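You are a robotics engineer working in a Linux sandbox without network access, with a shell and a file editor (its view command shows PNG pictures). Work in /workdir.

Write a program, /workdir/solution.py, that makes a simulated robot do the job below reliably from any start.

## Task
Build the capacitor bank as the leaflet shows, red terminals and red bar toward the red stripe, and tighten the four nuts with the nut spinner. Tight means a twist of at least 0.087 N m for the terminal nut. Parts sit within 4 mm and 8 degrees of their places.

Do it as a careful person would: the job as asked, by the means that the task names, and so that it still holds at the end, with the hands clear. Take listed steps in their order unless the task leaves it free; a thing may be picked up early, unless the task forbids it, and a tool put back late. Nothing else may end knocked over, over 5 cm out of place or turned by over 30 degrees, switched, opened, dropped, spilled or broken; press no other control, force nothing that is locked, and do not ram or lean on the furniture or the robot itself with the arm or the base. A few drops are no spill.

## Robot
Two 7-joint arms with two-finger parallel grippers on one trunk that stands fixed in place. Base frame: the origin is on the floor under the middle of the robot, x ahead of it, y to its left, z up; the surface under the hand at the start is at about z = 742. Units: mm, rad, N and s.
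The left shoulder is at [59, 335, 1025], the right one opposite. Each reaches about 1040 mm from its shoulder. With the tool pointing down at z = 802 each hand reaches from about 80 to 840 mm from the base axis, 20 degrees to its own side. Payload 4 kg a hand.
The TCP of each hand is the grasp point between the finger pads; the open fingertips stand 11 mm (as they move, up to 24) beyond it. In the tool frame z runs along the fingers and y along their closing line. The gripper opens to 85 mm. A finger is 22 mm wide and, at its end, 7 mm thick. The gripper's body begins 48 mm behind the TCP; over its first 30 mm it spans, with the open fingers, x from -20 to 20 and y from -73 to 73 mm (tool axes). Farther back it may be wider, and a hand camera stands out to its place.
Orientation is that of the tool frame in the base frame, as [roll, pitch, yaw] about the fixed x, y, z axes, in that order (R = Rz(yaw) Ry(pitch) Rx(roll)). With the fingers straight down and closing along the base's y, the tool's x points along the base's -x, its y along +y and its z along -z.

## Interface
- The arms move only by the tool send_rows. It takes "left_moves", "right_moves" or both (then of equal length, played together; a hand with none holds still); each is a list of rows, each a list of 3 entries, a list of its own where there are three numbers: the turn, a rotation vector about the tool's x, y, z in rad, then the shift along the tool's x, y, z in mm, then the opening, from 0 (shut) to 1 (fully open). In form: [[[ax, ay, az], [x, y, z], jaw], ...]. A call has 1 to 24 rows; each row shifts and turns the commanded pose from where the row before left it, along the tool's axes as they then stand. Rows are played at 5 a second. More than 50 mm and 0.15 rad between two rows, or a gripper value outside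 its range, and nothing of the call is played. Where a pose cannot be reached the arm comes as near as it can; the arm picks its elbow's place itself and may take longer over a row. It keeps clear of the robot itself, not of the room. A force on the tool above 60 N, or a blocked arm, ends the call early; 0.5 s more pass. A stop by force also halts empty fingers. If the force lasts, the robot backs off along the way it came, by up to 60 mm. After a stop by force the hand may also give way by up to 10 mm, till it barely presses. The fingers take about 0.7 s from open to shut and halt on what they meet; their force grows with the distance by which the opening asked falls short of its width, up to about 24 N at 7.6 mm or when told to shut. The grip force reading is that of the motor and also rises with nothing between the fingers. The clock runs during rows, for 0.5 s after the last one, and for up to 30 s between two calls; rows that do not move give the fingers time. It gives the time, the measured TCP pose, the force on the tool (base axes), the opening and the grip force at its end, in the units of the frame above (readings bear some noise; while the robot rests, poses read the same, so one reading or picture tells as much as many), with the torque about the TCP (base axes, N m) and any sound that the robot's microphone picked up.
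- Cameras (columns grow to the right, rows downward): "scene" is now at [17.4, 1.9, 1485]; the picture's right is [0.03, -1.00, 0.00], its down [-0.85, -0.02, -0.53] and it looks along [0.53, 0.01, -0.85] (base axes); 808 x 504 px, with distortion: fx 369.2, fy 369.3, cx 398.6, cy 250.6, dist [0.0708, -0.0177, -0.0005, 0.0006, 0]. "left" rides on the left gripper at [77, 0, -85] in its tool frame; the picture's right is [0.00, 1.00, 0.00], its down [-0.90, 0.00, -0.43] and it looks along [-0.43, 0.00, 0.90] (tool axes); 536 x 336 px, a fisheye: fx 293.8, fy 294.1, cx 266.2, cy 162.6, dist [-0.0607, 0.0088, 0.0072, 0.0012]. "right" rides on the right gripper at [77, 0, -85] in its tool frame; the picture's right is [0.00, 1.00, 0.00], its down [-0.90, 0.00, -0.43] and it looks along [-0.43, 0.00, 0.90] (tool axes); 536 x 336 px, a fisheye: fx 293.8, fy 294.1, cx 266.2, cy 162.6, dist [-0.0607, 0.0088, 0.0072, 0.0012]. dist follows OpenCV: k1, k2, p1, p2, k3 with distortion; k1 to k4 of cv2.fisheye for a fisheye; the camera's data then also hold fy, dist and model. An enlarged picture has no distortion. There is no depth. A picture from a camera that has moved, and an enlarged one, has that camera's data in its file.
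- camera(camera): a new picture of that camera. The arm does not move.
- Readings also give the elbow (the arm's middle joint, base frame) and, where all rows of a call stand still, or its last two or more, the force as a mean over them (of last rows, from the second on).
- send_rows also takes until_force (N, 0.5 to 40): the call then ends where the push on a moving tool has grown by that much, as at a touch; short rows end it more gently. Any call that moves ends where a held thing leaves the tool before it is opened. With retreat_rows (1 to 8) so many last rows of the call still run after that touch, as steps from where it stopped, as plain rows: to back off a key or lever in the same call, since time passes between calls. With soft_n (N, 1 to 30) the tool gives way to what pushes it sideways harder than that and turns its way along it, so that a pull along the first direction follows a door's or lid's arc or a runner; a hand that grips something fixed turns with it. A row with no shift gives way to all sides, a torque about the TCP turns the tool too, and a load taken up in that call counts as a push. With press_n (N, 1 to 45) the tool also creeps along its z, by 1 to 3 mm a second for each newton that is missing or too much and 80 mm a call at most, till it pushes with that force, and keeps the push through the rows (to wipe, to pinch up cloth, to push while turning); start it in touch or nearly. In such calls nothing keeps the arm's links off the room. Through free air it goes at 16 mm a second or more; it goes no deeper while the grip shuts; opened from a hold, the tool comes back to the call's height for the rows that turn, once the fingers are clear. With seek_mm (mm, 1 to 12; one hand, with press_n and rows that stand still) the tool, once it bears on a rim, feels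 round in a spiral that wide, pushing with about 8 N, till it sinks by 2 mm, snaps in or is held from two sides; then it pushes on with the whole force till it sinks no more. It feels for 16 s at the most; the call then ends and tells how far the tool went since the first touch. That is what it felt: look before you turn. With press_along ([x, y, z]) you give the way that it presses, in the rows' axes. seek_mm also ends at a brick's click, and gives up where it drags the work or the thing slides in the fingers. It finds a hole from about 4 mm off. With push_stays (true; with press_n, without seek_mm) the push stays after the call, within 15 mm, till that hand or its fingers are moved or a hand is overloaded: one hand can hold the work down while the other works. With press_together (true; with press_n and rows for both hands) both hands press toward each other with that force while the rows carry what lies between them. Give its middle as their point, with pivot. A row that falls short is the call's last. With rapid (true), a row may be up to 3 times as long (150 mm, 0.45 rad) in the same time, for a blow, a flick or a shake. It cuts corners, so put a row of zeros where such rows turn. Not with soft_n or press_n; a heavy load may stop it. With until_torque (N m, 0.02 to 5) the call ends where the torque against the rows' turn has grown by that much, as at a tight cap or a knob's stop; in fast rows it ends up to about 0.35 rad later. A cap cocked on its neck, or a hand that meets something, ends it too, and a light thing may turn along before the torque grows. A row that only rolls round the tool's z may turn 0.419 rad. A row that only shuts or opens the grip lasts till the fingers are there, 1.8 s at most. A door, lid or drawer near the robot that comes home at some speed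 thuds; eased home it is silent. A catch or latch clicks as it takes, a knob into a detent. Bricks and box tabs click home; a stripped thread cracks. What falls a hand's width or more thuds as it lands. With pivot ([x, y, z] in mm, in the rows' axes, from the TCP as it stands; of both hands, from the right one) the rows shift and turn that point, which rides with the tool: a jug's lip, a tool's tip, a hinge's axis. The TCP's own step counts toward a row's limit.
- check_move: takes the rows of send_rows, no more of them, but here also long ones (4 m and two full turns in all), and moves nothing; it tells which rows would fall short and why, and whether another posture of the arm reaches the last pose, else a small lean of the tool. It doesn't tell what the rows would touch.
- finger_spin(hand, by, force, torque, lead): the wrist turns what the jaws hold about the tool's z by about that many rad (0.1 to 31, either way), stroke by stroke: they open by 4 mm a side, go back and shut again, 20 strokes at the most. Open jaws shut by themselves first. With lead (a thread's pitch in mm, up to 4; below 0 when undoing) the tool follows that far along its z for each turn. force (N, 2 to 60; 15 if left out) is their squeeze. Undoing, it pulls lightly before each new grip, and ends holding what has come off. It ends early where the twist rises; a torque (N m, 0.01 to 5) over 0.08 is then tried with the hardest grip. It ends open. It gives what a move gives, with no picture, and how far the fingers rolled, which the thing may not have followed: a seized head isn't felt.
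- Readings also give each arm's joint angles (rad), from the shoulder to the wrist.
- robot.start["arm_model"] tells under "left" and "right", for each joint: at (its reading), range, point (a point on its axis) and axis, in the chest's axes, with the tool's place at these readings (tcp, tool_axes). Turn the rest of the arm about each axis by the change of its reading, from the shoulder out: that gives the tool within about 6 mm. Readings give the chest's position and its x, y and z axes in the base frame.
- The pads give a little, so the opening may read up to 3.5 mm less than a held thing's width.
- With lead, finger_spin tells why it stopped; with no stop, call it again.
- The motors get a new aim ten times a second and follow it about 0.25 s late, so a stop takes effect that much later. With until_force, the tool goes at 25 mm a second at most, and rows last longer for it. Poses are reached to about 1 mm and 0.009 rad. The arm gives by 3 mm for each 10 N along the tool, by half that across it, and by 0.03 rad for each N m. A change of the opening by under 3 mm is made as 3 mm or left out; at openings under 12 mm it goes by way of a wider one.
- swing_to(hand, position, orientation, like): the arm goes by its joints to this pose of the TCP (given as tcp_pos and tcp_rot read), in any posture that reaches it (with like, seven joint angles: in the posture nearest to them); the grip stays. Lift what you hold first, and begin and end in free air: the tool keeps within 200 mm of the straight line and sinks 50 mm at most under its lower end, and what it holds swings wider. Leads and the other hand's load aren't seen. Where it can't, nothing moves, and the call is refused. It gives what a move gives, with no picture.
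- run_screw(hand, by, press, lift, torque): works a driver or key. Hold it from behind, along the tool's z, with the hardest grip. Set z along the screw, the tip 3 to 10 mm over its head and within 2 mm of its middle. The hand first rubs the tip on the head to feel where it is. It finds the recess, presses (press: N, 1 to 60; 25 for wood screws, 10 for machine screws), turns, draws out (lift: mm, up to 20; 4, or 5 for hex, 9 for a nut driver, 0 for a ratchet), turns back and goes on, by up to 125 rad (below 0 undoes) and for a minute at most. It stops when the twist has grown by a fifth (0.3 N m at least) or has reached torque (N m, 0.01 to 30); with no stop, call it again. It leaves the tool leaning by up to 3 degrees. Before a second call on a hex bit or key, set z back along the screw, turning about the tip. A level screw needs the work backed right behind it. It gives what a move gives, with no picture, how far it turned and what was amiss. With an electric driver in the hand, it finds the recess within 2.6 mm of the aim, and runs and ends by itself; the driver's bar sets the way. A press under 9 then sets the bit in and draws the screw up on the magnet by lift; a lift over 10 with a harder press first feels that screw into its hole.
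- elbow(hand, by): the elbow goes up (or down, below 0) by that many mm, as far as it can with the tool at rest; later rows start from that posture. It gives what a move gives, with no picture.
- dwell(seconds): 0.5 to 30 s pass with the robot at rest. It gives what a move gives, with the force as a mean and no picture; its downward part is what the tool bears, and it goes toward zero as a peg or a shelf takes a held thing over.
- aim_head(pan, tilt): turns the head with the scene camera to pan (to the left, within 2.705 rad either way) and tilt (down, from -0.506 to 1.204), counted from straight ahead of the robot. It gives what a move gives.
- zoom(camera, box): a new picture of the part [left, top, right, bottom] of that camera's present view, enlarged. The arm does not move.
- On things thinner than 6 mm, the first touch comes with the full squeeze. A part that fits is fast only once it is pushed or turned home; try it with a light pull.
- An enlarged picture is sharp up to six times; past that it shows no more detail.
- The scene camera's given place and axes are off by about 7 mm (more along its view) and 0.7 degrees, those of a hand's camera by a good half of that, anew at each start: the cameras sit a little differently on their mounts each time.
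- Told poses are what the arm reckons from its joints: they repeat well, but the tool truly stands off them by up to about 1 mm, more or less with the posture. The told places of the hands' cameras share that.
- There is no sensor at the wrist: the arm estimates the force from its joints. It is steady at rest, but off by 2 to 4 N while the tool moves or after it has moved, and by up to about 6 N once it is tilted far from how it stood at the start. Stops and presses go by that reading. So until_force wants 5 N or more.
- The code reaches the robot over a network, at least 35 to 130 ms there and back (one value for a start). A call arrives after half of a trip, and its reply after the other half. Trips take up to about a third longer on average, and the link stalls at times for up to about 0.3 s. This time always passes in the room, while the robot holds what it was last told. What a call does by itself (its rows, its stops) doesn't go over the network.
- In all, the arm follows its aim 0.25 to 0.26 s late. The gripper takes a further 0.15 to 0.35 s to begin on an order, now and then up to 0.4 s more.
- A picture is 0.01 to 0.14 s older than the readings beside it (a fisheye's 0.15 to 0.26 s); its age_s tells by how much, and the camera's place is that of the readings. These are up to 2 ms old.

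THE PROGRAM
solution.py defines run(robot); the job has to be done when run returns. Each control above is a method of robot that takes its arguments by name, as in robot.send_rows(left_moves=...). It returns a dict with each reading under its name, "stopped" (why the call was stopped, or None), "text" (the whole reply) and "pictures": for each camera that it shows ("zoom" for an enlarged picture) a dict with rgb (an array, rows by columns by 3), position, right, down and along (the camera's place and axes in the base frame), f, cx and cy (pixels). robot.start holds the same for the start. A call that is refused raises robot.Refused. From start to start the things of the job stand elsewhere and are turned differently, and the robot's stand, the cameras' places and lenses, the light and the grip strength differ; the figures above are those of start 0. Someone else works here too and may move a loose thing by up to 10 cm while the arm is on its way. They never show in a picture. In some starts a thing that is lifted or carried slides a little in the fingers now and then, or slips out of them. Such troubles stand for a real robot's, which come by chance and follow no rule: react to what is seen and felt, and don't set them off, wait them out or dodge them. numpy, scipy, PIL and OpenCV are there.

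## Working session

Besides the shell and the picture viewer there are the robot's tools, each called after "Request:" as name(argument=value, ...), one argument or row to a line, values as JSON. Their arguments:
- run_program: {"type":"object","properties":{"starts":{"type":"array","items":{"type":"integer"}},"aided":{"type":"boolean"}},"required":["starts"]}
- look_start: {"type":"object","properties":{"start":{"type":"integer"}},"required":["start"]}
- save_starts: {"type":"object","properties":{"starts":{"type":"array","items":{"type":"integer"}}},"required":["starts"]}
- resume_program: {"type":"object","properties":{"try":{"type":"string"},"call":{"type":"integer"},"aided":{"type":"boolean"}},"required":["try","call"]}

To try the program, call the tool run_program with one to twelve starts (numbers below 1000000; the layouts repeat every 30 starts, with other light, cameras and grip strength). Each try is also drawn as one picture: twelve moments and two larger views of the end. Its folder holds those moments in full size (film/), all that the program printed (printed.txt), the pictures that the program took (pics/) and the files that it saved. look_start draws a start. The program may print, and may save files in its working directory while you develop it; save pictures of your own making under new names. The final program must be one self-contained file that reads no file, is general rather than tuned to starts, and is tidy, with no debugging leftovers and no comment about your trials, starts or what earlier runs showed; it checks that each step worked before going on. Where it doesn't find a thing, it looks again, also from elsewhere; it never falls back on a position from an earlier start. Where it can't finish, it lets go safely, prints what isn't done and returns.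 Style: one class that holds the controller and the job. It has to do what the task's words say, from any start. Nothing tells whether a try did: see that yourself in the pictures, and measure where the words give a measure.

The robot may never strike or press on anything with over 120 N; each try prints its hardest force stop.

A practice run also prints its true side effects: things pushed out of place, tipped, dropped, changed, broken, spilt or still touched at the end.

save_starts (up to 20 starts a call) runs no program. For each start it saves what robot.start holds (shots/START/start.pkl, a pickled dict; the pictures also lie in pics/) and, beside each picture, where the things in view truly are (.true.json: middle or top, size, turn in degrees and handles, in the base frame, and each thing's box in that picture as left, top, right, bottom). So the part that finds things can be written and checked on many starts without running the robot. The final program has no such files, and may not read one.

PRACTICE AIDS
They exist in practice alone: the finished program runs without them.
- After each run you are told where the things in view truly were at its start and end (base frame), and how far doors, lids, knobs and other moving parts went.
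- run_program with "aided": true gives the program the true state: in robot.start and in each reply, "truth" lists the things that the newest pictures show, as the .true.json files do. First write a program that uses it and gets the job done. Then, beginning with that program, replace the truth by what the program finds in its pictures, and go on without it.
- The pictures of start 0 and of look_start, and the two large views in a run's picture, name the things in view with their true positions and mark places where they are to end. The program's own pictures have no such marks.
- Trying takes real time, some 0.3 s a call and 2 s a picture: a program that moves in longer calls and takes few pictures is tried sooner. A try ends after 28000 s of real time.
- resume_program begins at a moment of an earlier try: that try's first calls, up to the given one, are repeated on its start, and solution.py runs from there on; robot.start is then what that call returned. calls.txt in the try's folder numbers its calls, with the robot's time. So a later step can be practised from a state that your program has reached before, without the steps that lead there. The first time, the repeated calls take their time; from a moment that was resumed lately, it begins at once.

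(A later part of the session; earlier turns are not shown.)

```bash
            twist = wrap(np.arctan2(*(second - first)[::-1]) - np.pi / 2 - yaw_of(plate))
            if abs(twist - target) < near_enough or (not tries_left and abs(twist) < np.radians(7.5)):
                return
            if tries_left:
                middle = flat(*(first + second) / 2, plate[2, 3] + PLATE_TOP, yaw_of(plate))
                before, after = (middle @ flat(0, 0, 0, half * np.clip(twist - target, -most, most)) @ grasp for half in (0.5, -0.5))
                self.travel(hand, before)
                self.settle(hand, lifted(before, 45))
                if self.approach(hand, before) < 2:
                    self.settle(hand, before)
                    self.grip(hand, 0)
                    self.play(hand, between(self.tool(hand), after, 5, 0.03))
                    self.grip(hand, 64)
                self.move(hand, lifted(self.tool(hand), 55), 15)
        raise RuntimeError(f"the {name} stands turned in its ring")

    # The nut spinner: one hand, the server, picks it up by its collar; the other, the driver, takes its handle from behind.

    def drives(self, hand):
        return hand in self.held and self.held[hand].name == "spinner" and self.held[hand].frame[2, 0] > 0.7

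    def serving_pose(self, server, back=0.0):
        """The server's level pose while the spinner, socket down and beside the bank, changes hands; or that many mm behind it."""
        y = -80 if self.things["plate"][1, 3] > -25 else 30
        return backed(downward(410, y, TABLE + 288, SIDE[server] * np.radians(100)) @ frame(turn=(0, -np.pi / 2, 0)), back)

    def waiting_pose(self, server):
        """The server's downward pose before and after that, clear of the driver."""
        return self.serving_pose(server, 250) @ frame(turn=(0, np.pi / 2, 0))

    def hand_over(self, taker, grasp, goal):
        """Shuts the taker's fingers on the spinner at goal; only if they have it, the other hand lets go and draws back."""
        giver = other_hand(taker)
        if self.approach(taker, goal) > 5:
            raise RuntimeError("the fingers met something on their way to the spinner")
        self.settle(taker, goal)
        if abs(self.grip(taker, 0) - grasp.width) > 4:
            raise RuntimeError("the spinner did not change hands")
        self.held[taker] = Hold(self.held.pop(giver).name, inv(grasp.frame), self.width(taker))
        self.grip(giver, grasp.opening)
        self.move(giver, backed(self.tool(giver), 70), 20)

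    def take_spinner(self):
        """Gets the spinner into the driver's hand, and returns that hand."""
        for hand in filter(self.drives, HANDS):
            return hand
        distance = {hand: bearing(hand, self.things["plate"][:3, 3])[0] for hand in HANDS}
        driver = "left" if distance["left"] < max(590, distance["right"]) else "right"
        server = other_hand(driver)
        self.fetch("spinner", [Way(server, GRASPS["spinner"][0], self.waiting_pose(server))])
        self.travel(server, self.waiting_pose(server))
        self.move(server, self.serving_pose(server))
        spinner = self.tool(server) @ self.check_hold(server)
        grasp = min(DRIVING_GRASPS, key=lambda option: abs(roll_of(driver, spinner @ option.frame)))
        self.opening[driver] = grasp.opening
        self.travel(driver, backed(spinner @ grasp.frame, 75))
        self.move(driver, backed(spinner @ grasp.frame, 75))
        self.hand_over(driver, grasp, spinner @ grasp.frame)
        self.move(server, self.waiting_pose(server))
        self.park(server)
        return driver

    def give_spinner_back(self, driver):
        """Hands the spinner back to the server, which lays it where it lay or, if it cannot reach there, aside."""
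        server, grasp = other_hand(driver), GRASPS["spinner"][0]
        spinner = self.serving_pose(server) @ inv(grasp.frame)
        self.use(driver)
        self.travel(driver, spinner @ inv(self.held[driver].frame))
        self.move(driver, spinner @ inv(self.check_hold(driver)))
        self.opening[server] = grasp.opening
        self.travel(server, self.waiting_pose(server))
        self.move(server, self.serving_pose(server, 70))
        self.hand_over(server, grasp, self.serving_pose(server))
        self.park(driver)
        self.move(server, self.waiting_pose(server))
        if ease_of(server, self.spinner_home @ grasp.frame) > 0:
            self.put_down(server, self.spinner_home)
        else:
            self.lay_aside(server)

    def lay_spinner_back(self):
        """Sees to it that the spinner lies where it lay."""
        for hand in filter(self.drives, HANDS):
            self.give_spinner_back(hand)
        for _ in range(3):
            self.find("spinner")
            miss = inv(self.spinner_home) @ self.things["spinner"]
            if norm(miss[:3, 3]) < 25 and abs(yaw_of(miss)) < 0.25:
                return
            self.put_down(self.fetch("spinner", ways_to("spinner", [self.spinner_home])).hand, self.spinner_home)
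        raise RuntimeError("the spinner is not back in its place")

    # Tightening

    def twist(self, hand):
        return self.readings[hand + "_wrist_torque"][2]

    def turn_from(self, hand, start):
        """How far the hand has turned clockwise since start."""
        return (yaw_of(start) - yaw_of(self.tool(hand)) + 0.4) % (2 * np.pi) - 0.4

    def proves_tight(self, hand, start, tip, idle):
        """Turns on in small steps, pressing the bank onto the mat, until the mean of the noisy twist is clearly high or low."""
        turn, twists = self.turn_from(hand, start), []
        while len(twists) < 30 and turn < STROKE + 0.2 and (len(twists) < 5 or np.mean(twists[-5:]) > 0.05):
            turn += 0.005 if twists and np.mean(twists[-3:]) > TIGHT + 0.02 else 0.04
            self.play(hand, [self.turned(hand, start, tip, turn)] * 2, press_n=15)
            twists.append(self.twist(hand) - np.mean(idle))
            if len(twists) >= 8 and np.mean(twists[-8:]) > TIGHT:
                return True
        return False

    def stroke(self, hand, nut, start, tip, wobble, idle):
        """Sets the socket on the nut, turns until the stroke ends or the nut is tight, and lifts it off again.

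        The socket circles by wobble as it turns, to find the nut's flats. idle gathers what the twist reads without
        a load. Keeps track of the nut's height, and tells whether the socket went down over it.
        """
        bar_top = self.things["plate"][2, 3] + PLATE_TOP + COLLAR_TOP + BAR_THICKNESS
        self.approach(hand, lifted(start, -13), 5, 2)
        idle.append(self.twist(hand))
        touch = place(self.tool(hand), tip)[2] - bar_top
        gap = touch - NUT_HEIGHT if touch > 3.2 else self.things[nut][2, 3] - bar_top
        for _ in range(4):
            turn = self.turn_from(hand, start)
            if nut not in self.tight and turn < STROKE - 0.3:
                stopped = self.play(hand, self.turning(hand, start, tip, turn, STROKE, 0.25, wobble), press_n=4, until_torque=0.22)
                if stopped and self.proves_tight(hand, start, tip, idle) and gap < 4:
                    self.tight.append(nut)
        turn, engaged = self.turn_from(hand, start), place(self.tool(hand), tip)[2] - bar_top < 3.2
        self.things[nut][2, 3] = bar_top + np.clip(gap - engaged * turn / (2 * np.pi), 0, 7)
        unwound = self.turned(hand, start, tip, turn - 0.3)
        clear = max(start[2, 3] + 3 - unwound[2, 3], 8)
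        self.play(hand, [lifted(unwound, rise) for rise in (0.5, 1, 3, 6, (6 + clear) / 2, clear)])
        idle.append(self.twist(hand))
        if nut not in self.tight:
            self.follow(hand, self.turning(hand, start, tip, turn - 0.3, 0, 0.38))
            idle.append(self.twist(hand))
        return engaged

    def tighten(self, nut):
        """Runs a started nut down with the spinner until it is tight, looking at nut and socket again every few strokes."""
        if nut not in self.mounted:
            self.start_nut(nut)
        hand, idle, missed = self.take_spinner(), [], 0
        self.use(hand)
        for _ in range(8):
            if not self.sees(hand, rolled(hand, self.things[nut][:3, 3], WOUND_ROLL, place(self.held[hand].frame, SPINNER_TIP)), [nut]):
                self.mounted.remove(nut)
                raise RuntimeError(f"the {nut} is not seen on its stud")
            tip = place(self.check_hold(hand), SPINNER_TIP)
            start = rolled(hand, np.r_[self.things[nut][:2, 3], self.stud(nut)[2, 3] + 4], WOUND_ROLL, tip)
            self.travel(hand, start)
            self.move(hand, lifted(start, 15))
            for _ in range(4):
                self.move(hand, lifted(start, 4))
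                idle.append(self.twist(hand))
            for _ in range(4):
                missed = 0 if self.stroke(hand, nut, start, tip, (1.0, 1.6, 0.5)[missed % 3], idle) else missed + 1
                if nut in self.tight:
                    return
                if missed > 1:
                    break
        self.give_spinner_back(hand)
        raise RuntimeError(f"the {nut} would not get tight")

    # The job

    def prepare(self):
        """Looks over the table, fits both hands' cameras to the empty plate, and the head's camera to theirs."""
        self.survey("plate")
        for hand in reversed(HANDS):
            self.find("plate", [hand])
        self.survey("plate")
        position, camera = self.things["plate"][:3, 3], self.overview["camera"]
        score, glimpse = search(self.overview, "plate", position[:2] - 25, position[:2] + 25, position[2])[0]
        if score > 0.45:
            self.correction["scene"] = inv(camera) @ frame(position - glimpse[:3, 3]) @ camera
            self.survey("plate")

    def clear_hands(self):
        """Takes both hands aside, empty ones first, and has them lay down whatever they hold but the spinner's handle."""
        for hand in HANDS:
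            if hand not in self.held and self.tool(hand)[2, 3] < PARKED - 10:
                if not self.opening[hand]:
                    self.grip(hand, self.width(hand) + 10)
                self.play(hand, between(self.tool(hand), backed(self.tool(hand), 70), 20, 0.13))
        for hand in sorted(HANDS, key=lambda each: (each in self.held, -self.tool(each)[2, 2])):
            if self.tool(hand)[2, 2] > -0.9 and self.tool(hand)[2, 3] > CRUISE + 40:
                self.move(hand, self.waiting_pose(hand))
            self.park(hand)
        for hand in HANDS:
            if hand in self.held and not self.drives(hand):
                self.lay_aside(hand)

    def finish(self):
        """Leaves both hands empty and clear of everything."""
        self.clear_hands()
        if self.held:
            self.lay_spinner_back()
        for hand in HANDS:
            self.park(hand)

    def attempt(self, trials, step, *arguments):
        """Tries a step, beginning afresh after each trouble; tells whether it worked."""
        for trial in range(trials):
            try:
                if trial:
                    self.clear_hands()
                if trial and step not in (self.prepare, self.finish):
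                    self.find("plate")
                step(*arguments)
                return True
            except (RuntimeError, self.robot.Refused) as trouble:
                print("Trouble:", trouble)
        return False

    def work(self):
        steps = [("finding the plate", 4, self.prepare)]
        steps += [(f"mounting the {name}", 8, self.install, name) for name in CAPACITORS + ("barrier",) + BARS]
        steps += [(f"starting {nut}", 8, self.start_nut, nut) for nut in STUDS]
        straightening = [(f"straightening the {name}", 2, self.straighten, name) for name in CAPACITORS]
        steps += straightening + [(f"tightening {nut}", 8, self.tighten, nut) for nut in STUDS]
        steps += [("laying the spinner back", 8, self.lay_spinner_back)] + straightening
        while steps and self.attempt(*steps[0][1:]):
            steps.pop(0)
        undone = [step[0] for step in steps] + ([] if self.attempt(4, self.finish) else ["clearing the hands"])
        print("Not done: " + "; ".join(undone) if undone else "The bank is built and its four nuts are tight.")


def run(robot):
    Builder(robot).work()
EOF
python3 - <<'EOF'
s=open('/workdir/dev/head_new.py').read()
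s=s.replace('''STUDS = {"1": (RINGS[0], ROWS[0]), "2": (RINGS[1], ROWS[1]), "3": (RINGS[1], ROWS[0]), "4": (RINGS[0], ROWS[1])}''','''STUDS = {"nut 1": (RINGS[0], ROWS[0]), "nut 2": (RINGS[1], ROWS[1]), "nut 3": (RINGS[1], ROWS[0]), "nut 4": (RINGS[0], ROWS[1])}''')
open('/workdir/dev/head_new.py','w').write(s)
EOF
cd ..; cat dev/head_new.py dev/body_new.py > src/main.py; python3 -c "import sys;sys.path.insert(0,'src');import main"; wc -l src/main.py; sed -i 's/^from head_new import \*/sys.path.insert(0,"\/workdir\/src")\nfrom main import */' dev/v1.py; head -8 dev/v1.py
```

```text
1511 src/main.py
# re-run saved poor fits with the new locate
import sys,pickle,glob,time,os,numpy as np,cv2
sys.path[:0]=['/workdir','/workdir/dev']
sys.path.insert(0,"/workdir/src")
from main import *
from mont import mont
def prep(v):
    v=dict(v);v['rgb']=v['rgb'].astype(np.float32);v['maps']=colour_maps(v['rgb']);v['smooth']=cv2.GaussianBlur(v['rgb'],(0,0),.8);v.setdefault('gripper',[]);return v
```

```bash
cd /workdir && ls && ls dev && wc -l src/main.py && sed -n 1,420p src/main.py
```

```text
__pycache__
dev
mk.sh
mont.py
pics
pr.sh
runs
shots
solution.py
src
start0
ba.py
base.py
body_new.py
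col.py
d2.py
d3.py
d4.py
d5.py
d6.py
d7.py
d8.py
d9.py
dims.py
e1.py
e2.py
e3.py
h1.py
head_new.py
hook.py
ik.py
lay.py
m1.py
m2.py
m3.py
m4.py
main_v1.py
main_v2.py
main_v3.py
mock.py
s1.py
s2.py
s3.py
t.py
tickets
v1.py
v2.py
v3.py
v4.py
v5.py
v6.py
v7.py
v8.py
vis.py
w1.py
w2.py
x1.py
x2.py
x3.py
x4.py
x5.py
x6.py
x7.py
x8.py
x9.py
1511 src/main.py
"""Builds the capacitor bank from its leaflet and tightens the four nuts with the nut spinner."""
from collections import Counter, namedtuple

import cv2
import numpy as np
from numpy.linalg import inv, norm
from scipy.spatial.transform import Rotation

# The robot and the table, in mm. ACROSS is how far a hand may go to the other side while the other arm is parked.
HANDS = ("left", "right")
SIDE = {"left": 1, "right": -1}
SHOULDER = {"left": np.array([59.0, 335.0, 1025.0]), "right": np.array([59.0, -335.0, 1025.0])}
ACROSS = {"left": 240.0, "right": 170.0}
UPPER_ARM, FOREARM, WRIST_TO_TCP = 420.8, 314.4, 309.0
LEAST_SPAN, MOST_SPAN, MOST_ROLL = 246.0, 725.0, 2.95
FULL_OPENING = 85.0
TABLE = 742.0
CRUISE, PARKED = TABLE + 210, TABLE + 438
MAT = np.array([0.52, 1.0, 1.06], np.float32)

# The parts, in mm. A part's frame lies in the middle of its underside; the plate's stripe is toward its -y.
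# The spinner's frame lies on its axis in the yellow collar, with x toward the socket.
RINGS = (-31.0, 31.0)
ROWS = (-11.0, 11.0)
PEGS = (-63.0, -21.0, 21.0, 63.0)
PLATE_TOP, CAN_TOP, COLLAR_TOP, STUD_TOP = 5.0, 80.0, 85.3, 96.0
HOLDER_TOP, PEG_TOP, NUT_HEIGHT, BAR_THICKNESS = 8.0, 16.0, 4.8, 2.7
SPINNER_TIP = (134.3, 0.0, 0.0)
LEAFLET_LEAN = 0.472
BARS = ("red bar", "blue bar")
CAPACITORS = ("capacitor 1", "capacitor 2")
STUDS = {"nut 1": (RINGS[0], ROWS[0]), "nut 2": (RINGS[1], ROWS[1]), "nut 3": (RINGS[1], ROWS[0]), "nut 4": (RINGS[0], ROWS[1])}
LOOSE = ("leaflet", "plate", "holder", "spinner", "barrier") + BARS + CAPACITORS

# For each kind of part: how high over its seat it first meets the bank, and how much wider the fingers open to leave it.
SEATING = {"capacitor": (25, 12), "barrier": (16, 7), "red bar": (10.7, 7), "blue bar": (10.7, 7)}

# A stroke's turn, the wrist's roll at its start, and the twist to tighten to (about twice the 0.087 N m asked).
STROKE, WOUND_ROLL = np.radians(310), 2.7
TIGHT = 0.17

# A grasp: the tool's frame in the thing's frame, the thing's width there, the opening to come with, and how much
# worse it is than the best grasp. A hold: what a hand has, its frame in the tool's frame, and its width.
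# A way: the hand and grasp to take a thing with, and the tool's pose at the place where it is to go.
Grasp = namedtuple("Grasp", "frame width opening drawback")
Hold = namedtuple("Hold", "name frame width")
Way = namedtuple("Way", "hand grasp goal")


# Geometry

def frame(position=(0, 0, 0), turn=(0, 0, 0)):
    """The 4 x 4 frame with that origin and rotation vector, or a stack of them."""
    result = np.zeros(np.shape(position)[:-1] + (4, 4))
    result[..., :3, :3] = Rotation.from_rotvec(turn).as_matrix()
    result[..., :3, 3] = position
    result[..., 3, 3] = 1
    return result


def flat(x, y, z, yaw=0.0):
    return frame((x, y, z), (0, 0, yaw))


def downward(x, y, z, yaw):
    """A tool frame with the fingers straight down and its x axis toward yaw."""
    return flat(x, y, z, yaw) @ frame(turn=(np.pi, 0, 0))


def lifted(pose, by):
    return frame((0, 0, by)) @ pose


def backed(tool, by):
    return tool @ frame((0, 0, -by))


def turn_of(pose):
    return Rotation.from_matrix(pose[:3, :3]).as_rotvec()


def yaw_of(pose):
    return np.arctan2(pose[1, 0], pose[0, 0])


def apart(first, second):
    """The distance between two frames, seen from above."""
    return norm((first - second)[:2, 3])


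def between(start, goal, step, turn):
    """Poses along the straight way from start to goal, at most step mm and turn rad from each other."""
    shift, spin = goal[:3, 3] - start[:3, 3], turn_of(inv(start) @ goal)
    count = int(max(1, np.ceil(norm(shift) / step), np.ceil(norm(spin) / turn)))
    return [frame(shift * part) @ start @ frame(turn=spin * part) for part in np.arange(1, count + 1) / count]


def wrap(angle):
    return (angle + np.pi) % (2 * np.pi) - np.pi


def place(pose, points):
    return np.asarray(points, float) @ pose[:3, :3].T + pose[:3, 3]


def grid(xs, ys, zs):
    return np.array([(x, y, z) for x in xs for y in ys for z in zs], float)


def shares(count):
    """The middles of about count equal shares of the span from 0 to 1."""
    return (np.arange(round(count)) + 0.5) / max(1, round(count))


def contour(x, y, half_x, half_y, corner, z, spacing=2.0):
    """Points round a level rectangle with rounded corners (or a circle), and their outward normals."""
    points, normals = [], []
    for quarter in range(4):
        axes = flat(0, 0, 0, quarter * np.pi / 2)[:3, :3]
        out, across = (half_x, half_y) if quarter % 2 == 0 else (half_y, half_x)
        for part in shares(2 * (across - corner) / spacing):
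            points.append(axes @ (out, (2 * part - 1) * (across - corner), 0))
            normals.append(axes[:, 0])
        for angle in shares(corner * np.pi / 2 / spacing) * np.pi / 2:
            normals.append(axes @ (np.cos(angle), np.sin(angle), 0))
            points.append(axes @ (out - corner, across - corner, 0) + corner * normals[-1])
    return np.array(points) + (x, y, z), np.array(normals)


def circle(x, y, radius, z, spacing=2.0):
    return contour(x, y, radius, radius, radius, z, spacing)


def solid_points(solids):
    """Points spread through solids, each given as (x, y, half length, half width, bottom, top, corner radius)."""
    points = []
    for x, y, half_x, half_y, bottom, top, corner in solids:
        box = grid(np.linspace(-half_x, half_x, 5), np.linspace(-half_y, half_y, 2 + int(half_y / 6)), np.linspace(bottom, top, 4))
        core = np.clip(box, (corner - half_x, corner - half_y, bottom), (half_x - corner, half_y - corner, top))
        rim = (box - core) * corner / np.maximum(norm(box - core, axis=1, keepdims=True), corner + 1e-9)
        points.append(core + rim + (x, y, 0))
    return np.vstack(points)


def clearance(points, pose, solids):
    """How far each point is from the solids of a thing in that pose; below zero inside them."""
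    local = place(inv(pose), points)
    nearest = np.full(local.shape[:-1], np.inf)
    for x, y, half_x, half_y, bottom, top, corner in solids:
        beyond = abs(local[..., :2] - (x, y)) - (half_x - corner, half_y - corner)
        aside = norm(np.maximum(beyond, 0), axis=-1) + np.minimum(beyond.max(axis=-1), 0) - corner
        over = np.maximum(bottom - local[..., 2], local[..., 2] - top)
        distance = np.hypot(np.maximum(aside, 0), np.maximum(over, 0)) + np.minimum(np.maximum(aside, over), 0)
        nearest = np.minimum(nearest, distance)
    return nearest


# The robot's shape

MOUNT = frame((77, 0, -85), (0, -0.4447, 0)) @ flat(0, 0, 0, np.pi / 2)


def other_hand(hand):
    return HANDS[hand == "left"]


def bearing(hand, position):
    """Distance and direction of a position from the hand's shoulder, seen from above."""
    x, y = position[:2] - SHOULDER[hand][:2]
    return np.hypot(x, y), np.arctan2(y, x)


def reach(height):
    """How far from its shoulder a downward hand gets at that height."""
    return np.sqrt(MOST_SPAN ** 2 - (height + WRIST_TO_TCP - SHOULDER["left"][2]) ** 2)


def roll_of(hand, tool):
    """The wrist's roll in that downward pose; at zero the camera is on the far side."""
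    return wrap(yaw_of(tool) - bearing(hand, tool[:3, 3])[1])


def above(hand, position, height, roll):
    """The reachable downward pose at that height that is nearest to position."""
    own_side = np.array([position[0], SIDE[hand] * max(SIDE[hand] * position[1], -ACROSS[hand])])
    distance, direction = bearing(hand, own_side)
    x, y = SHOULDER[hand][:2] + np.clip(distance, 250, reach(height)) * np.array([np.cos(direction), np.sin(direction)])
    return downward(x, y, height, direction + roll)


def rolled(hand, point, roll, tip):
    """The downward pose with that roll of the wrist in which tip, given in the tool's frame, is at point."""
    return downward(*point, bearing(hand, point)[1] + roll) @ frame(-tip)


def posture(hand, tool):
    """With the elbow straight up: the span from shoulder to wrist, and the arm's direction, lean and bend."""
    wrist = place(tool, (0, 0, -WRIST_TO_TCP))
    distance, direction = bearing(hand, wrist)
    span = norm(wrist - SHOULDER[hand])
    bend = np.arccos(np.clip((span ** 2 - UPPER_ARM ** 2 - FOREARM ** 2) / (2 * UPPER_ARM * FOREARM), -1, 1))
    lean = np.arctan2(distance, wrist[2] - SHOULDER[hand][2]) - np.arctan2(FOREARM * np.sin(bend), UPPER_ARM + FOREARM * np.cos(bend))
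    return span, direction, lean, bend


def ease_of(hand, tool):
    """How well the arm gets to that pose and back from it: below zero it does not, and one is as good as it gets."""
    span, direction, lean, bend = posture(hand, tool)
    forearm = (flat(0, 0, 0, direction) @ frame(turn=(0, lean + bend, 0)))[:3, 2]
    tilt = np.arccos(np.clip(-tool[2, 2], -1, 1))
    return min(1, (MOST_SPAN - posture(hand, backed(tool, 30))[0]) / 40, (span - LEAST_SPAN) / 20,
               (2.0 - np.arccos(np.clip(forearm @ tool[:3, 2], -1, 1))) / 0.15,
               (MOST_ROLL - 0.5 * tilt - abs(roll_of(hand, tool))) / 0.4, (ACROSS[hand] + SIDE[hand] * tool[1, 3]) / 25)


def fingertip(opening):
    """How far the fingertips stand beyond the TCP."""
    return np.sqrt(57 ** 2 - (opening / 2 - 6.3) ** 2) - 33


def gripper_solids(opening):
    """The gripper in its tool frame: body, wrist, camera and, from the fifth on, the fingers."""
    inner, tip = opening / 2, fingertip(opening)
    solids = [(0, 0, 20, min(73, 63 + inner / 3), -78, -48, 0), (0, 0, 45, 45, -200, -78, 45), (55, 0, 15, 45, -150, -120, 0),
              (84, 0, 18, 22, -120, -78, 0), (0, 0, 20, min(73, inner + 50), -50, tip - 52, 0)]
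    for side in (-1, 1):
        solids += [(0, side * (inner + 3.5), 11, 3.5, tip - 37.5, tip, 0),
                   (0, side * (inner + 9.5), 8, 3, tip - 37.5, tip - 6, 0),
                   (0, side * (inner + 15), 14, 15, tip - 52, tip - 37.5, 0)]
    return solids


# The things: their shapes, and how they are taken. A fallen part has a level frame on the table under it.

BAR_SOLIDS = [(0, 0, 41, 7, 0, BAR_THICKNESS, 2), (0, -5.2, 8.5, 1.2, 0, 26.5, 0)]
FALLEN_BAR_SOLIDS = [(1, 0, 4, 41, 0, 14, 0), (14, 0, 12.5, 8.5, 0, 10, 0)]

SOLIDS = {
    "plate": [(0, 0, 75, 42, 0, PLATE_TOP, 0)] + [(x, 0, 29.5, 29.5, 0, 27, 29.5) for x in RINGS],
    "capacitor": [(0, 0, 24.5, 24.5, 0, CAN_TOP, 24.5)] + [(0, y, 5.9, 5.9, CAN_TOP, COLLAR_TOP, 5.9) for y in ROWS]
                 + [(0, y, 3, 3, COLLAR_TOP, STUD_TOP, 3) for y in ROWS],
    "barrier": [(0, 0, 46, 23, 0, 2.5, 3), (0, 0, 45, 1.25, 0, 10, 0), (0, 0, 15, 1.25, 0, 22, 0)],
    "red bar": BAR_SOLIDS,
    "blue bar": BAR_SOLIDS,
    "holder": [(0, 0, 80, 18, 0, HOLDER_TOP, 0)] + [(x, 0, 4, 4, HOLDER_TOP, PEG_TOP, 4) for x in PEGS],
    "nut": [(0, 0, 5.4, 5.4, 0, NUT_HEIGHT, 5.4)],
    "stud": [(0, 0, 3, 3, -10, 0, 3)],
    "spinner": [(-42.5, 0, 52.5, 15, -15, 15, 10), (125, 0, 8, 4, -4, 4, 0), (60, 0, 50, 1.3, -1.3, 1.3, 0)],
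    "leaflet": [(0, 50, 210, 50, 0, 297, 0)],
    "fallen capacitor": [(0, 0, 40, 25, 0, 50, 0), (48, 0, 8, 14, 11, 39, 0)],
    "fallen barrier": [(0, 0, 46, 18, 0, 32, 0)],
    "fallen red bar": FALLEN_BAR_SOLIDS,
    "fallen blue bar": FALLEN_BAR_SOLIDS,
    "fallen nut": [(0, 0, 5.8, 5.8, 0, 10, 5.8)],
}


def grasp_at(tips, yaw, width, opening, drawback=0.0, tilt=(0, 0), aside=0.0):
    """The grasp with that point between the fingertips, aside from their middle; yaw and tilt are in degrees."""
    tool = downward(*tips, np.radians(yaw)) @ frame(turn=np.radians([*tilt, 0])) @ frame((-aside, 0, -fingertip(width)))
    return Grasp(tool, width, opening, drawback)


def grasps_at(tips, yaws, width, opening, drawback=0.0):
    """Grasps from straight above and, for places at the ends of the reach, with a small lean."""
    return [grasp_at(tips, yaw, width, opening, drawback + abs(lean) / 35, (0, lean)) for lean in (0, 10, -10) for yaw in yaws]


BAR_GRASPS = grasps_at((0, -5.2, 13), (0, 180), 2.5, 16) + grasps_at((0, -5.2, 14), (90, -90), 17, 30, 0.35)
FALLEN_BAR_GRASPS = [grasp_at((17, 0, 2.6), 0, 17, 32, tilt=(0, -10))]

# A nut is held a little aside, so that on one side the fingers' corners clear the nut next to it in the bank,
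# or far aside, to get it away from a peg.
NUT_ASIDE = 1.7
GRASPS = {
    "capacitor": grasps_at((0, 0, 54), (0, 180), 50, 70) + grasps_at((0, 0, 54), (25, -25, 155, -155), 50, 70, 0.1)
                 + grasps_at((0, 0, 54), (55, -55, 90, -90, 125, -125), 50, 70, 0.3),
    "barrier": grasps_at((0, 0, 5.5), (0, 180), 2.5, 20) + grasps_at((0, 0, 12.5), (90, -90), 30, 44, 0.35),
    "red bar": BAR_GRASPS,
    "blue bar": BAR_GRASPS,
    "nut": [grasp_at((0, 0, 1.1), yaw, 10, 18, aside=aside) for aside in (-NUT_ASIDE, NUT_ASIDE, -7, 7) for yaw in range(30, 360, 60)],
    "spinner": [grasp_at((0, 0, -10), 0, 27, 50)],
    "fallen capacitor": [grasp_at((-2.7, 0, 16.2), 0, 50, 68, tilt=(0, -28))],
    "fallen barrier": [grasp_at((0, 10.5, 24), yaw, 2.5, 18, tilt=(tilt, 0)) for yaw, tilt in ((0, -50), (180, 50))],
    "fallen red bar": FALLEN_BAR_GRASPS,
    "fallen blue bar": FALLEN_BAR_GRASPS,
    "fallen nut": [grasp_at((0, 0, 2), yaw, 10, 20) for yaw in range(0, 360, 30)],
}
DRIVING_GRASPS = [Grasp(frame((-60, 0, 0), (0, np.pi / 2, 0)) @ flat(0, 0, 0, turn), 29.5, 56, 0) for turn in (np.pi / 2, -np.pi / 2)]

# How things lie on the table, if not level, and how a fallen part is turned and held to leave it standing.
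LYING = {"spinner": frame((0, 0, 13.3), (0, 0.038, 0)), "leaflet": frame(turn=(-LEAFLET_LEAN, 0, 0))}
RIGHTED = {
    "fallen capacitor": frame((0, 0, 40), np.radians([0, -90, 0])) @ frame((0, 0, -25)),
    "fallen barrier": frame((0, 0, 27), np.radians([100, 0, 0])) @ frame((0, -10.5, -24)),
    "fallen red bar": frame((0, 0, 22), np.radians([0, -72, 0])) @ frame((-17, 0, -2.6)),
    "fallen blue bar": frame((0, 0, 22), np.radians([0, -72, 0])) @ frame((-17, 0, -2.6)),
    "fallen nut": frame((0, 0, 18), np.radians([35, 35, 0])) @ frame((0, 0, -2)),
}


def kind_of(name):
    return name.rstrip(" 1234")


def lying(kind):
    return LYING.get(kind, np.eye(4))


def top_of(kind):
    return max(solid[5] for solid in SOLIDS[kind])


def radius_of(kind):
    return norm(solid_points(SOLIDS[kind])[:, :2], axis=1).max()


def ways_to(kind, poses, hands=HANDS):
    """All ways of bringing a thing of that kind into one of these poses."""
    return [Way(hand, grasp, pose @ grasp.frame) for hand in hands for grasp in GRASPS[kind] for pose in poses]


def middle_of(kind, pose):
    """The point to look at when a thing is measured."""
    return place(pose, {"capacitor": (0, 0, CAN_TOP), "spinner": (20, 0, 0)}.get(kind, (0, 0, 0)))


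# The things' colours, by which they are found

def ramp(value, low, high):
    return np.clip((value - low) / (high - low), 0, 1)


def colour_maps(rgb):
    """How well each pixel fits each colour; rgb is scaled so that the mat reads as MAT."""
    red, green, blue = cv2.split(cv2.GaussianBlur(rgb, (0, 0), 0.9))
    total = red + green + blue + 0.25
    warm, yellow, light = (red - (green + blue) / 2) / total, (green - blue) / total, total / 2.83
    neutral = ramp(abs(warm - 0.02), 0.13, 0.08) * ramp(abs(yellow - 0.02), 0.10, 0.06)
    maps = {
        "blue": ramp(yellow, -0.07, -0.13),
        "red": ramp(warm - 1.5 * yellow, 0.15, 0.28),
        "reddish": ramp(warm - 1.5 * yellow, 0.02, 0.08) * ramp(warm, 0.03, 0.09),
        "tan": ramp(warm, 0.05, 0.11) * ramp(yellow, 0.03, 0.07) * ramp(yellow, 0.27, 0.21),
        "yellow": ramp(yellow, 0.14, 0.20),
        "grey": neutral * ramp(yellow, 0.06, 0.03),
        "light": neutral * ramp(light, 0.9, 1.25),
        "dark": neutral * ramp(light, 1.15, 0.85),
    }
    maps["mat"] = ramp(warm, -0.06, -0.12) * (1 - maps["blue"])
    maps["ground"] = np.maximum(maps["mat"], ramp(warm, 0.04, 0.09) * ramp(yellow, 0.02, 0.05))
    maps.update({"not " + colour: 1 - maps[colour] for colour in ("mat", "light")})
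    maps["any"] = np.full_like(light, 0.5)
    return maps


def on_leaflet(xs, heights):
    return grid(xs, [0], heights) @ np.array([[1, 0, 0], [0, 0, 0], [0, np.tan(LEAFLET_LEAN), 1]])


def on_fallen_barrier(xs, ys):
    return place(frame((0, 0, 16.7), (np.radians(40), 0, 0)), grid(xs, ys, [0]))


def bar_patches(colour):
    return [(colour, grid([-17, -12, -6, 0, 6, 12, 17], [-2, 3], [3]), 1.5),
            ("tan", grid([-38, -24, 24, 38], [-3, 3], [3]), 1),
            ("not mat", grid([-6, 0, 6], [-5.2], [15, 24]), 0.7),
            ("mat", contour(0, 0, 45, 11, 2, 1, 9)[0], 0.7)]


def fallen_bar_patches(colour):
    return [(colour, grid([7, 10, 13], [-6, 0, 6], [5]), 1.5),
            ("tan", grid([18, 21, 24], [-6, 6], [2]), 1.5),
            ("not mat", grid([1.3], [-39, -30, -20, 20, 30, 39], [12]), 1.5),
            ("mat", np.vstack([grid([16, 23], [-11.5, 11.5], [1]), grid([29.5], [-5, 5], [1])]), 1),
            ("mat", np.vstack([grid([-7, 10], [-35, -20, 20, 35], [7]), grid([1.3], [-45, 45], [7])]), 1)]


# What each kind of thing looks like: (colour, points in the level frame under it, weight).
PATCHES = {
    "plate": [("grey", np.vstack([grid([-69, 69], [-25, -8, 8, 25], [5]), grid([-55, -25, 0, 25, 55], [36], [5])]), 1),
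              ("reddish", grid(np.arange(-45, 46, 10), [-36.5], [5]), 1),
              ("mat", contour(0, 0, 80, 47, 2, 2, 18)[0], 1)],
    "capacitor": [("reddish", circle(0, 0, 22.3, 80, 9)[0], 1),
                  ("dark", np.vstack([grid([-14, 14], [-3, 3, 9], [80]), grid([-9, 9], [2], [80])]), 1),
                  ("red", circle(0, -11, 7.8, 80, 4)[0], 0.7),
                  ("not mat", grid([0], [0], [35, 45, 55]), 0.5),
                  ("mat", circle(0, 0, 33, 45, 12)[0], 0.7)],
    "barrier": [("light", np.vstack([grid([-42, -19, 0, 19, 42], [-19, -9, 9, 19], [3]), grid([-31, 31], [-20, 20], [3])]), 1.5),
                ("not light", grid([-33, -29, 29, 33], [-11, 11], [2]), 1),
                ("mat", contour(0, 0, 50, 27, 2, 1, 12)[0], 1)],
    "red bar": bar_patches("red"),
    "blue bar": bar_patches("blue"),
    "holder": [("tan", grid([-76, -52, -42, -32, -10, 0, 10, 32, 42, 52, 76], [-13, 13], [8]), 2),
               ("mat", contour(0, 0, 85, 24, 2, 4, 16)[0], 1)],
    "nut": [("grey", circle(0, 0, 4.2, 5, 2)[0], 1), ("ground", circle(0, 0, 9.5, 3, 3)[0], 2)],
    "spinner": [("yellow", grid([-90, -84], [-8, 8], [17]), 1),
                ("dark", grid([-65, -52, -39, -26], [-9, 0, 9], [17]), 1),
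                ("yellow", grid([-5, 3], [-7, 0, 7], [17]), 1),
                ("not mat", grid(np.arange(25, 130, 10), [0], [12]), 1),
                ("mat", grid(np.arange(25, 100, 12), [-8, 8], [12]), 1)],
    "leaflet": [("light", np.vstack([on_leaflet(np.arange(-195, 196, 30), [8]), on_leaflet([-204, 204], [30, 60, 90])]), 2),
                ("not light", on_leaflet([-45, -15, 15, 90, 135, 180], [55]), 1),
                ("mat", grid(np.arange(-195, 196, 30), [-8], [0]), 1),
                ("not light", on_leaflet([-218, 218], [10, 25, 40]), 0.4)],
    "fallen capacitor": [("reddish", np.vstack([grid([-36, -12, 12, 36], [-22, 22], [32]), grid([-36, -12, 12, 36], [-10, 10], [47])]), 2),
                         ("not mat", grid([46, 50], [-12, -8, -4, 0, 4, 8, 12], [25]), 0.4),
                         ("mat", grid([-47], [-12, 0, 12], [25]), 0.7),
                         ("mat", np.vstack([grid([-30, 0, 30], [-29, 29], [25]), grid([47], [-21, 21], [25])]), 1)],
    "fallen barrier": [("light", on_fallen_barrier([-43, -20, 0, 20, 43], [-20, 0, 20]), 2),
                       ("not light", on_fallen_barrier([-34, -28, 28, 34], [-11, 11]), 1),
                       ("not light", np.vstack([on_fallen_barrier([-49, 49], [-20, 0, 20]), on_fallen_barrier([-35, 0, 35], [-27, 27])]), 2)],
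    "fallen red bar": fallen_bar_patches("red"),
    "fallen blue bar": fallen_bar_patches("blue"),
    "fallen nut": [("grey", grid([-1.2, 1.2], [-1.2, 1.2], [10]), 1), ("ground", circle(0, 0, 8.5, 5, 3)[0], 2)],
}


def project(view, points):
```

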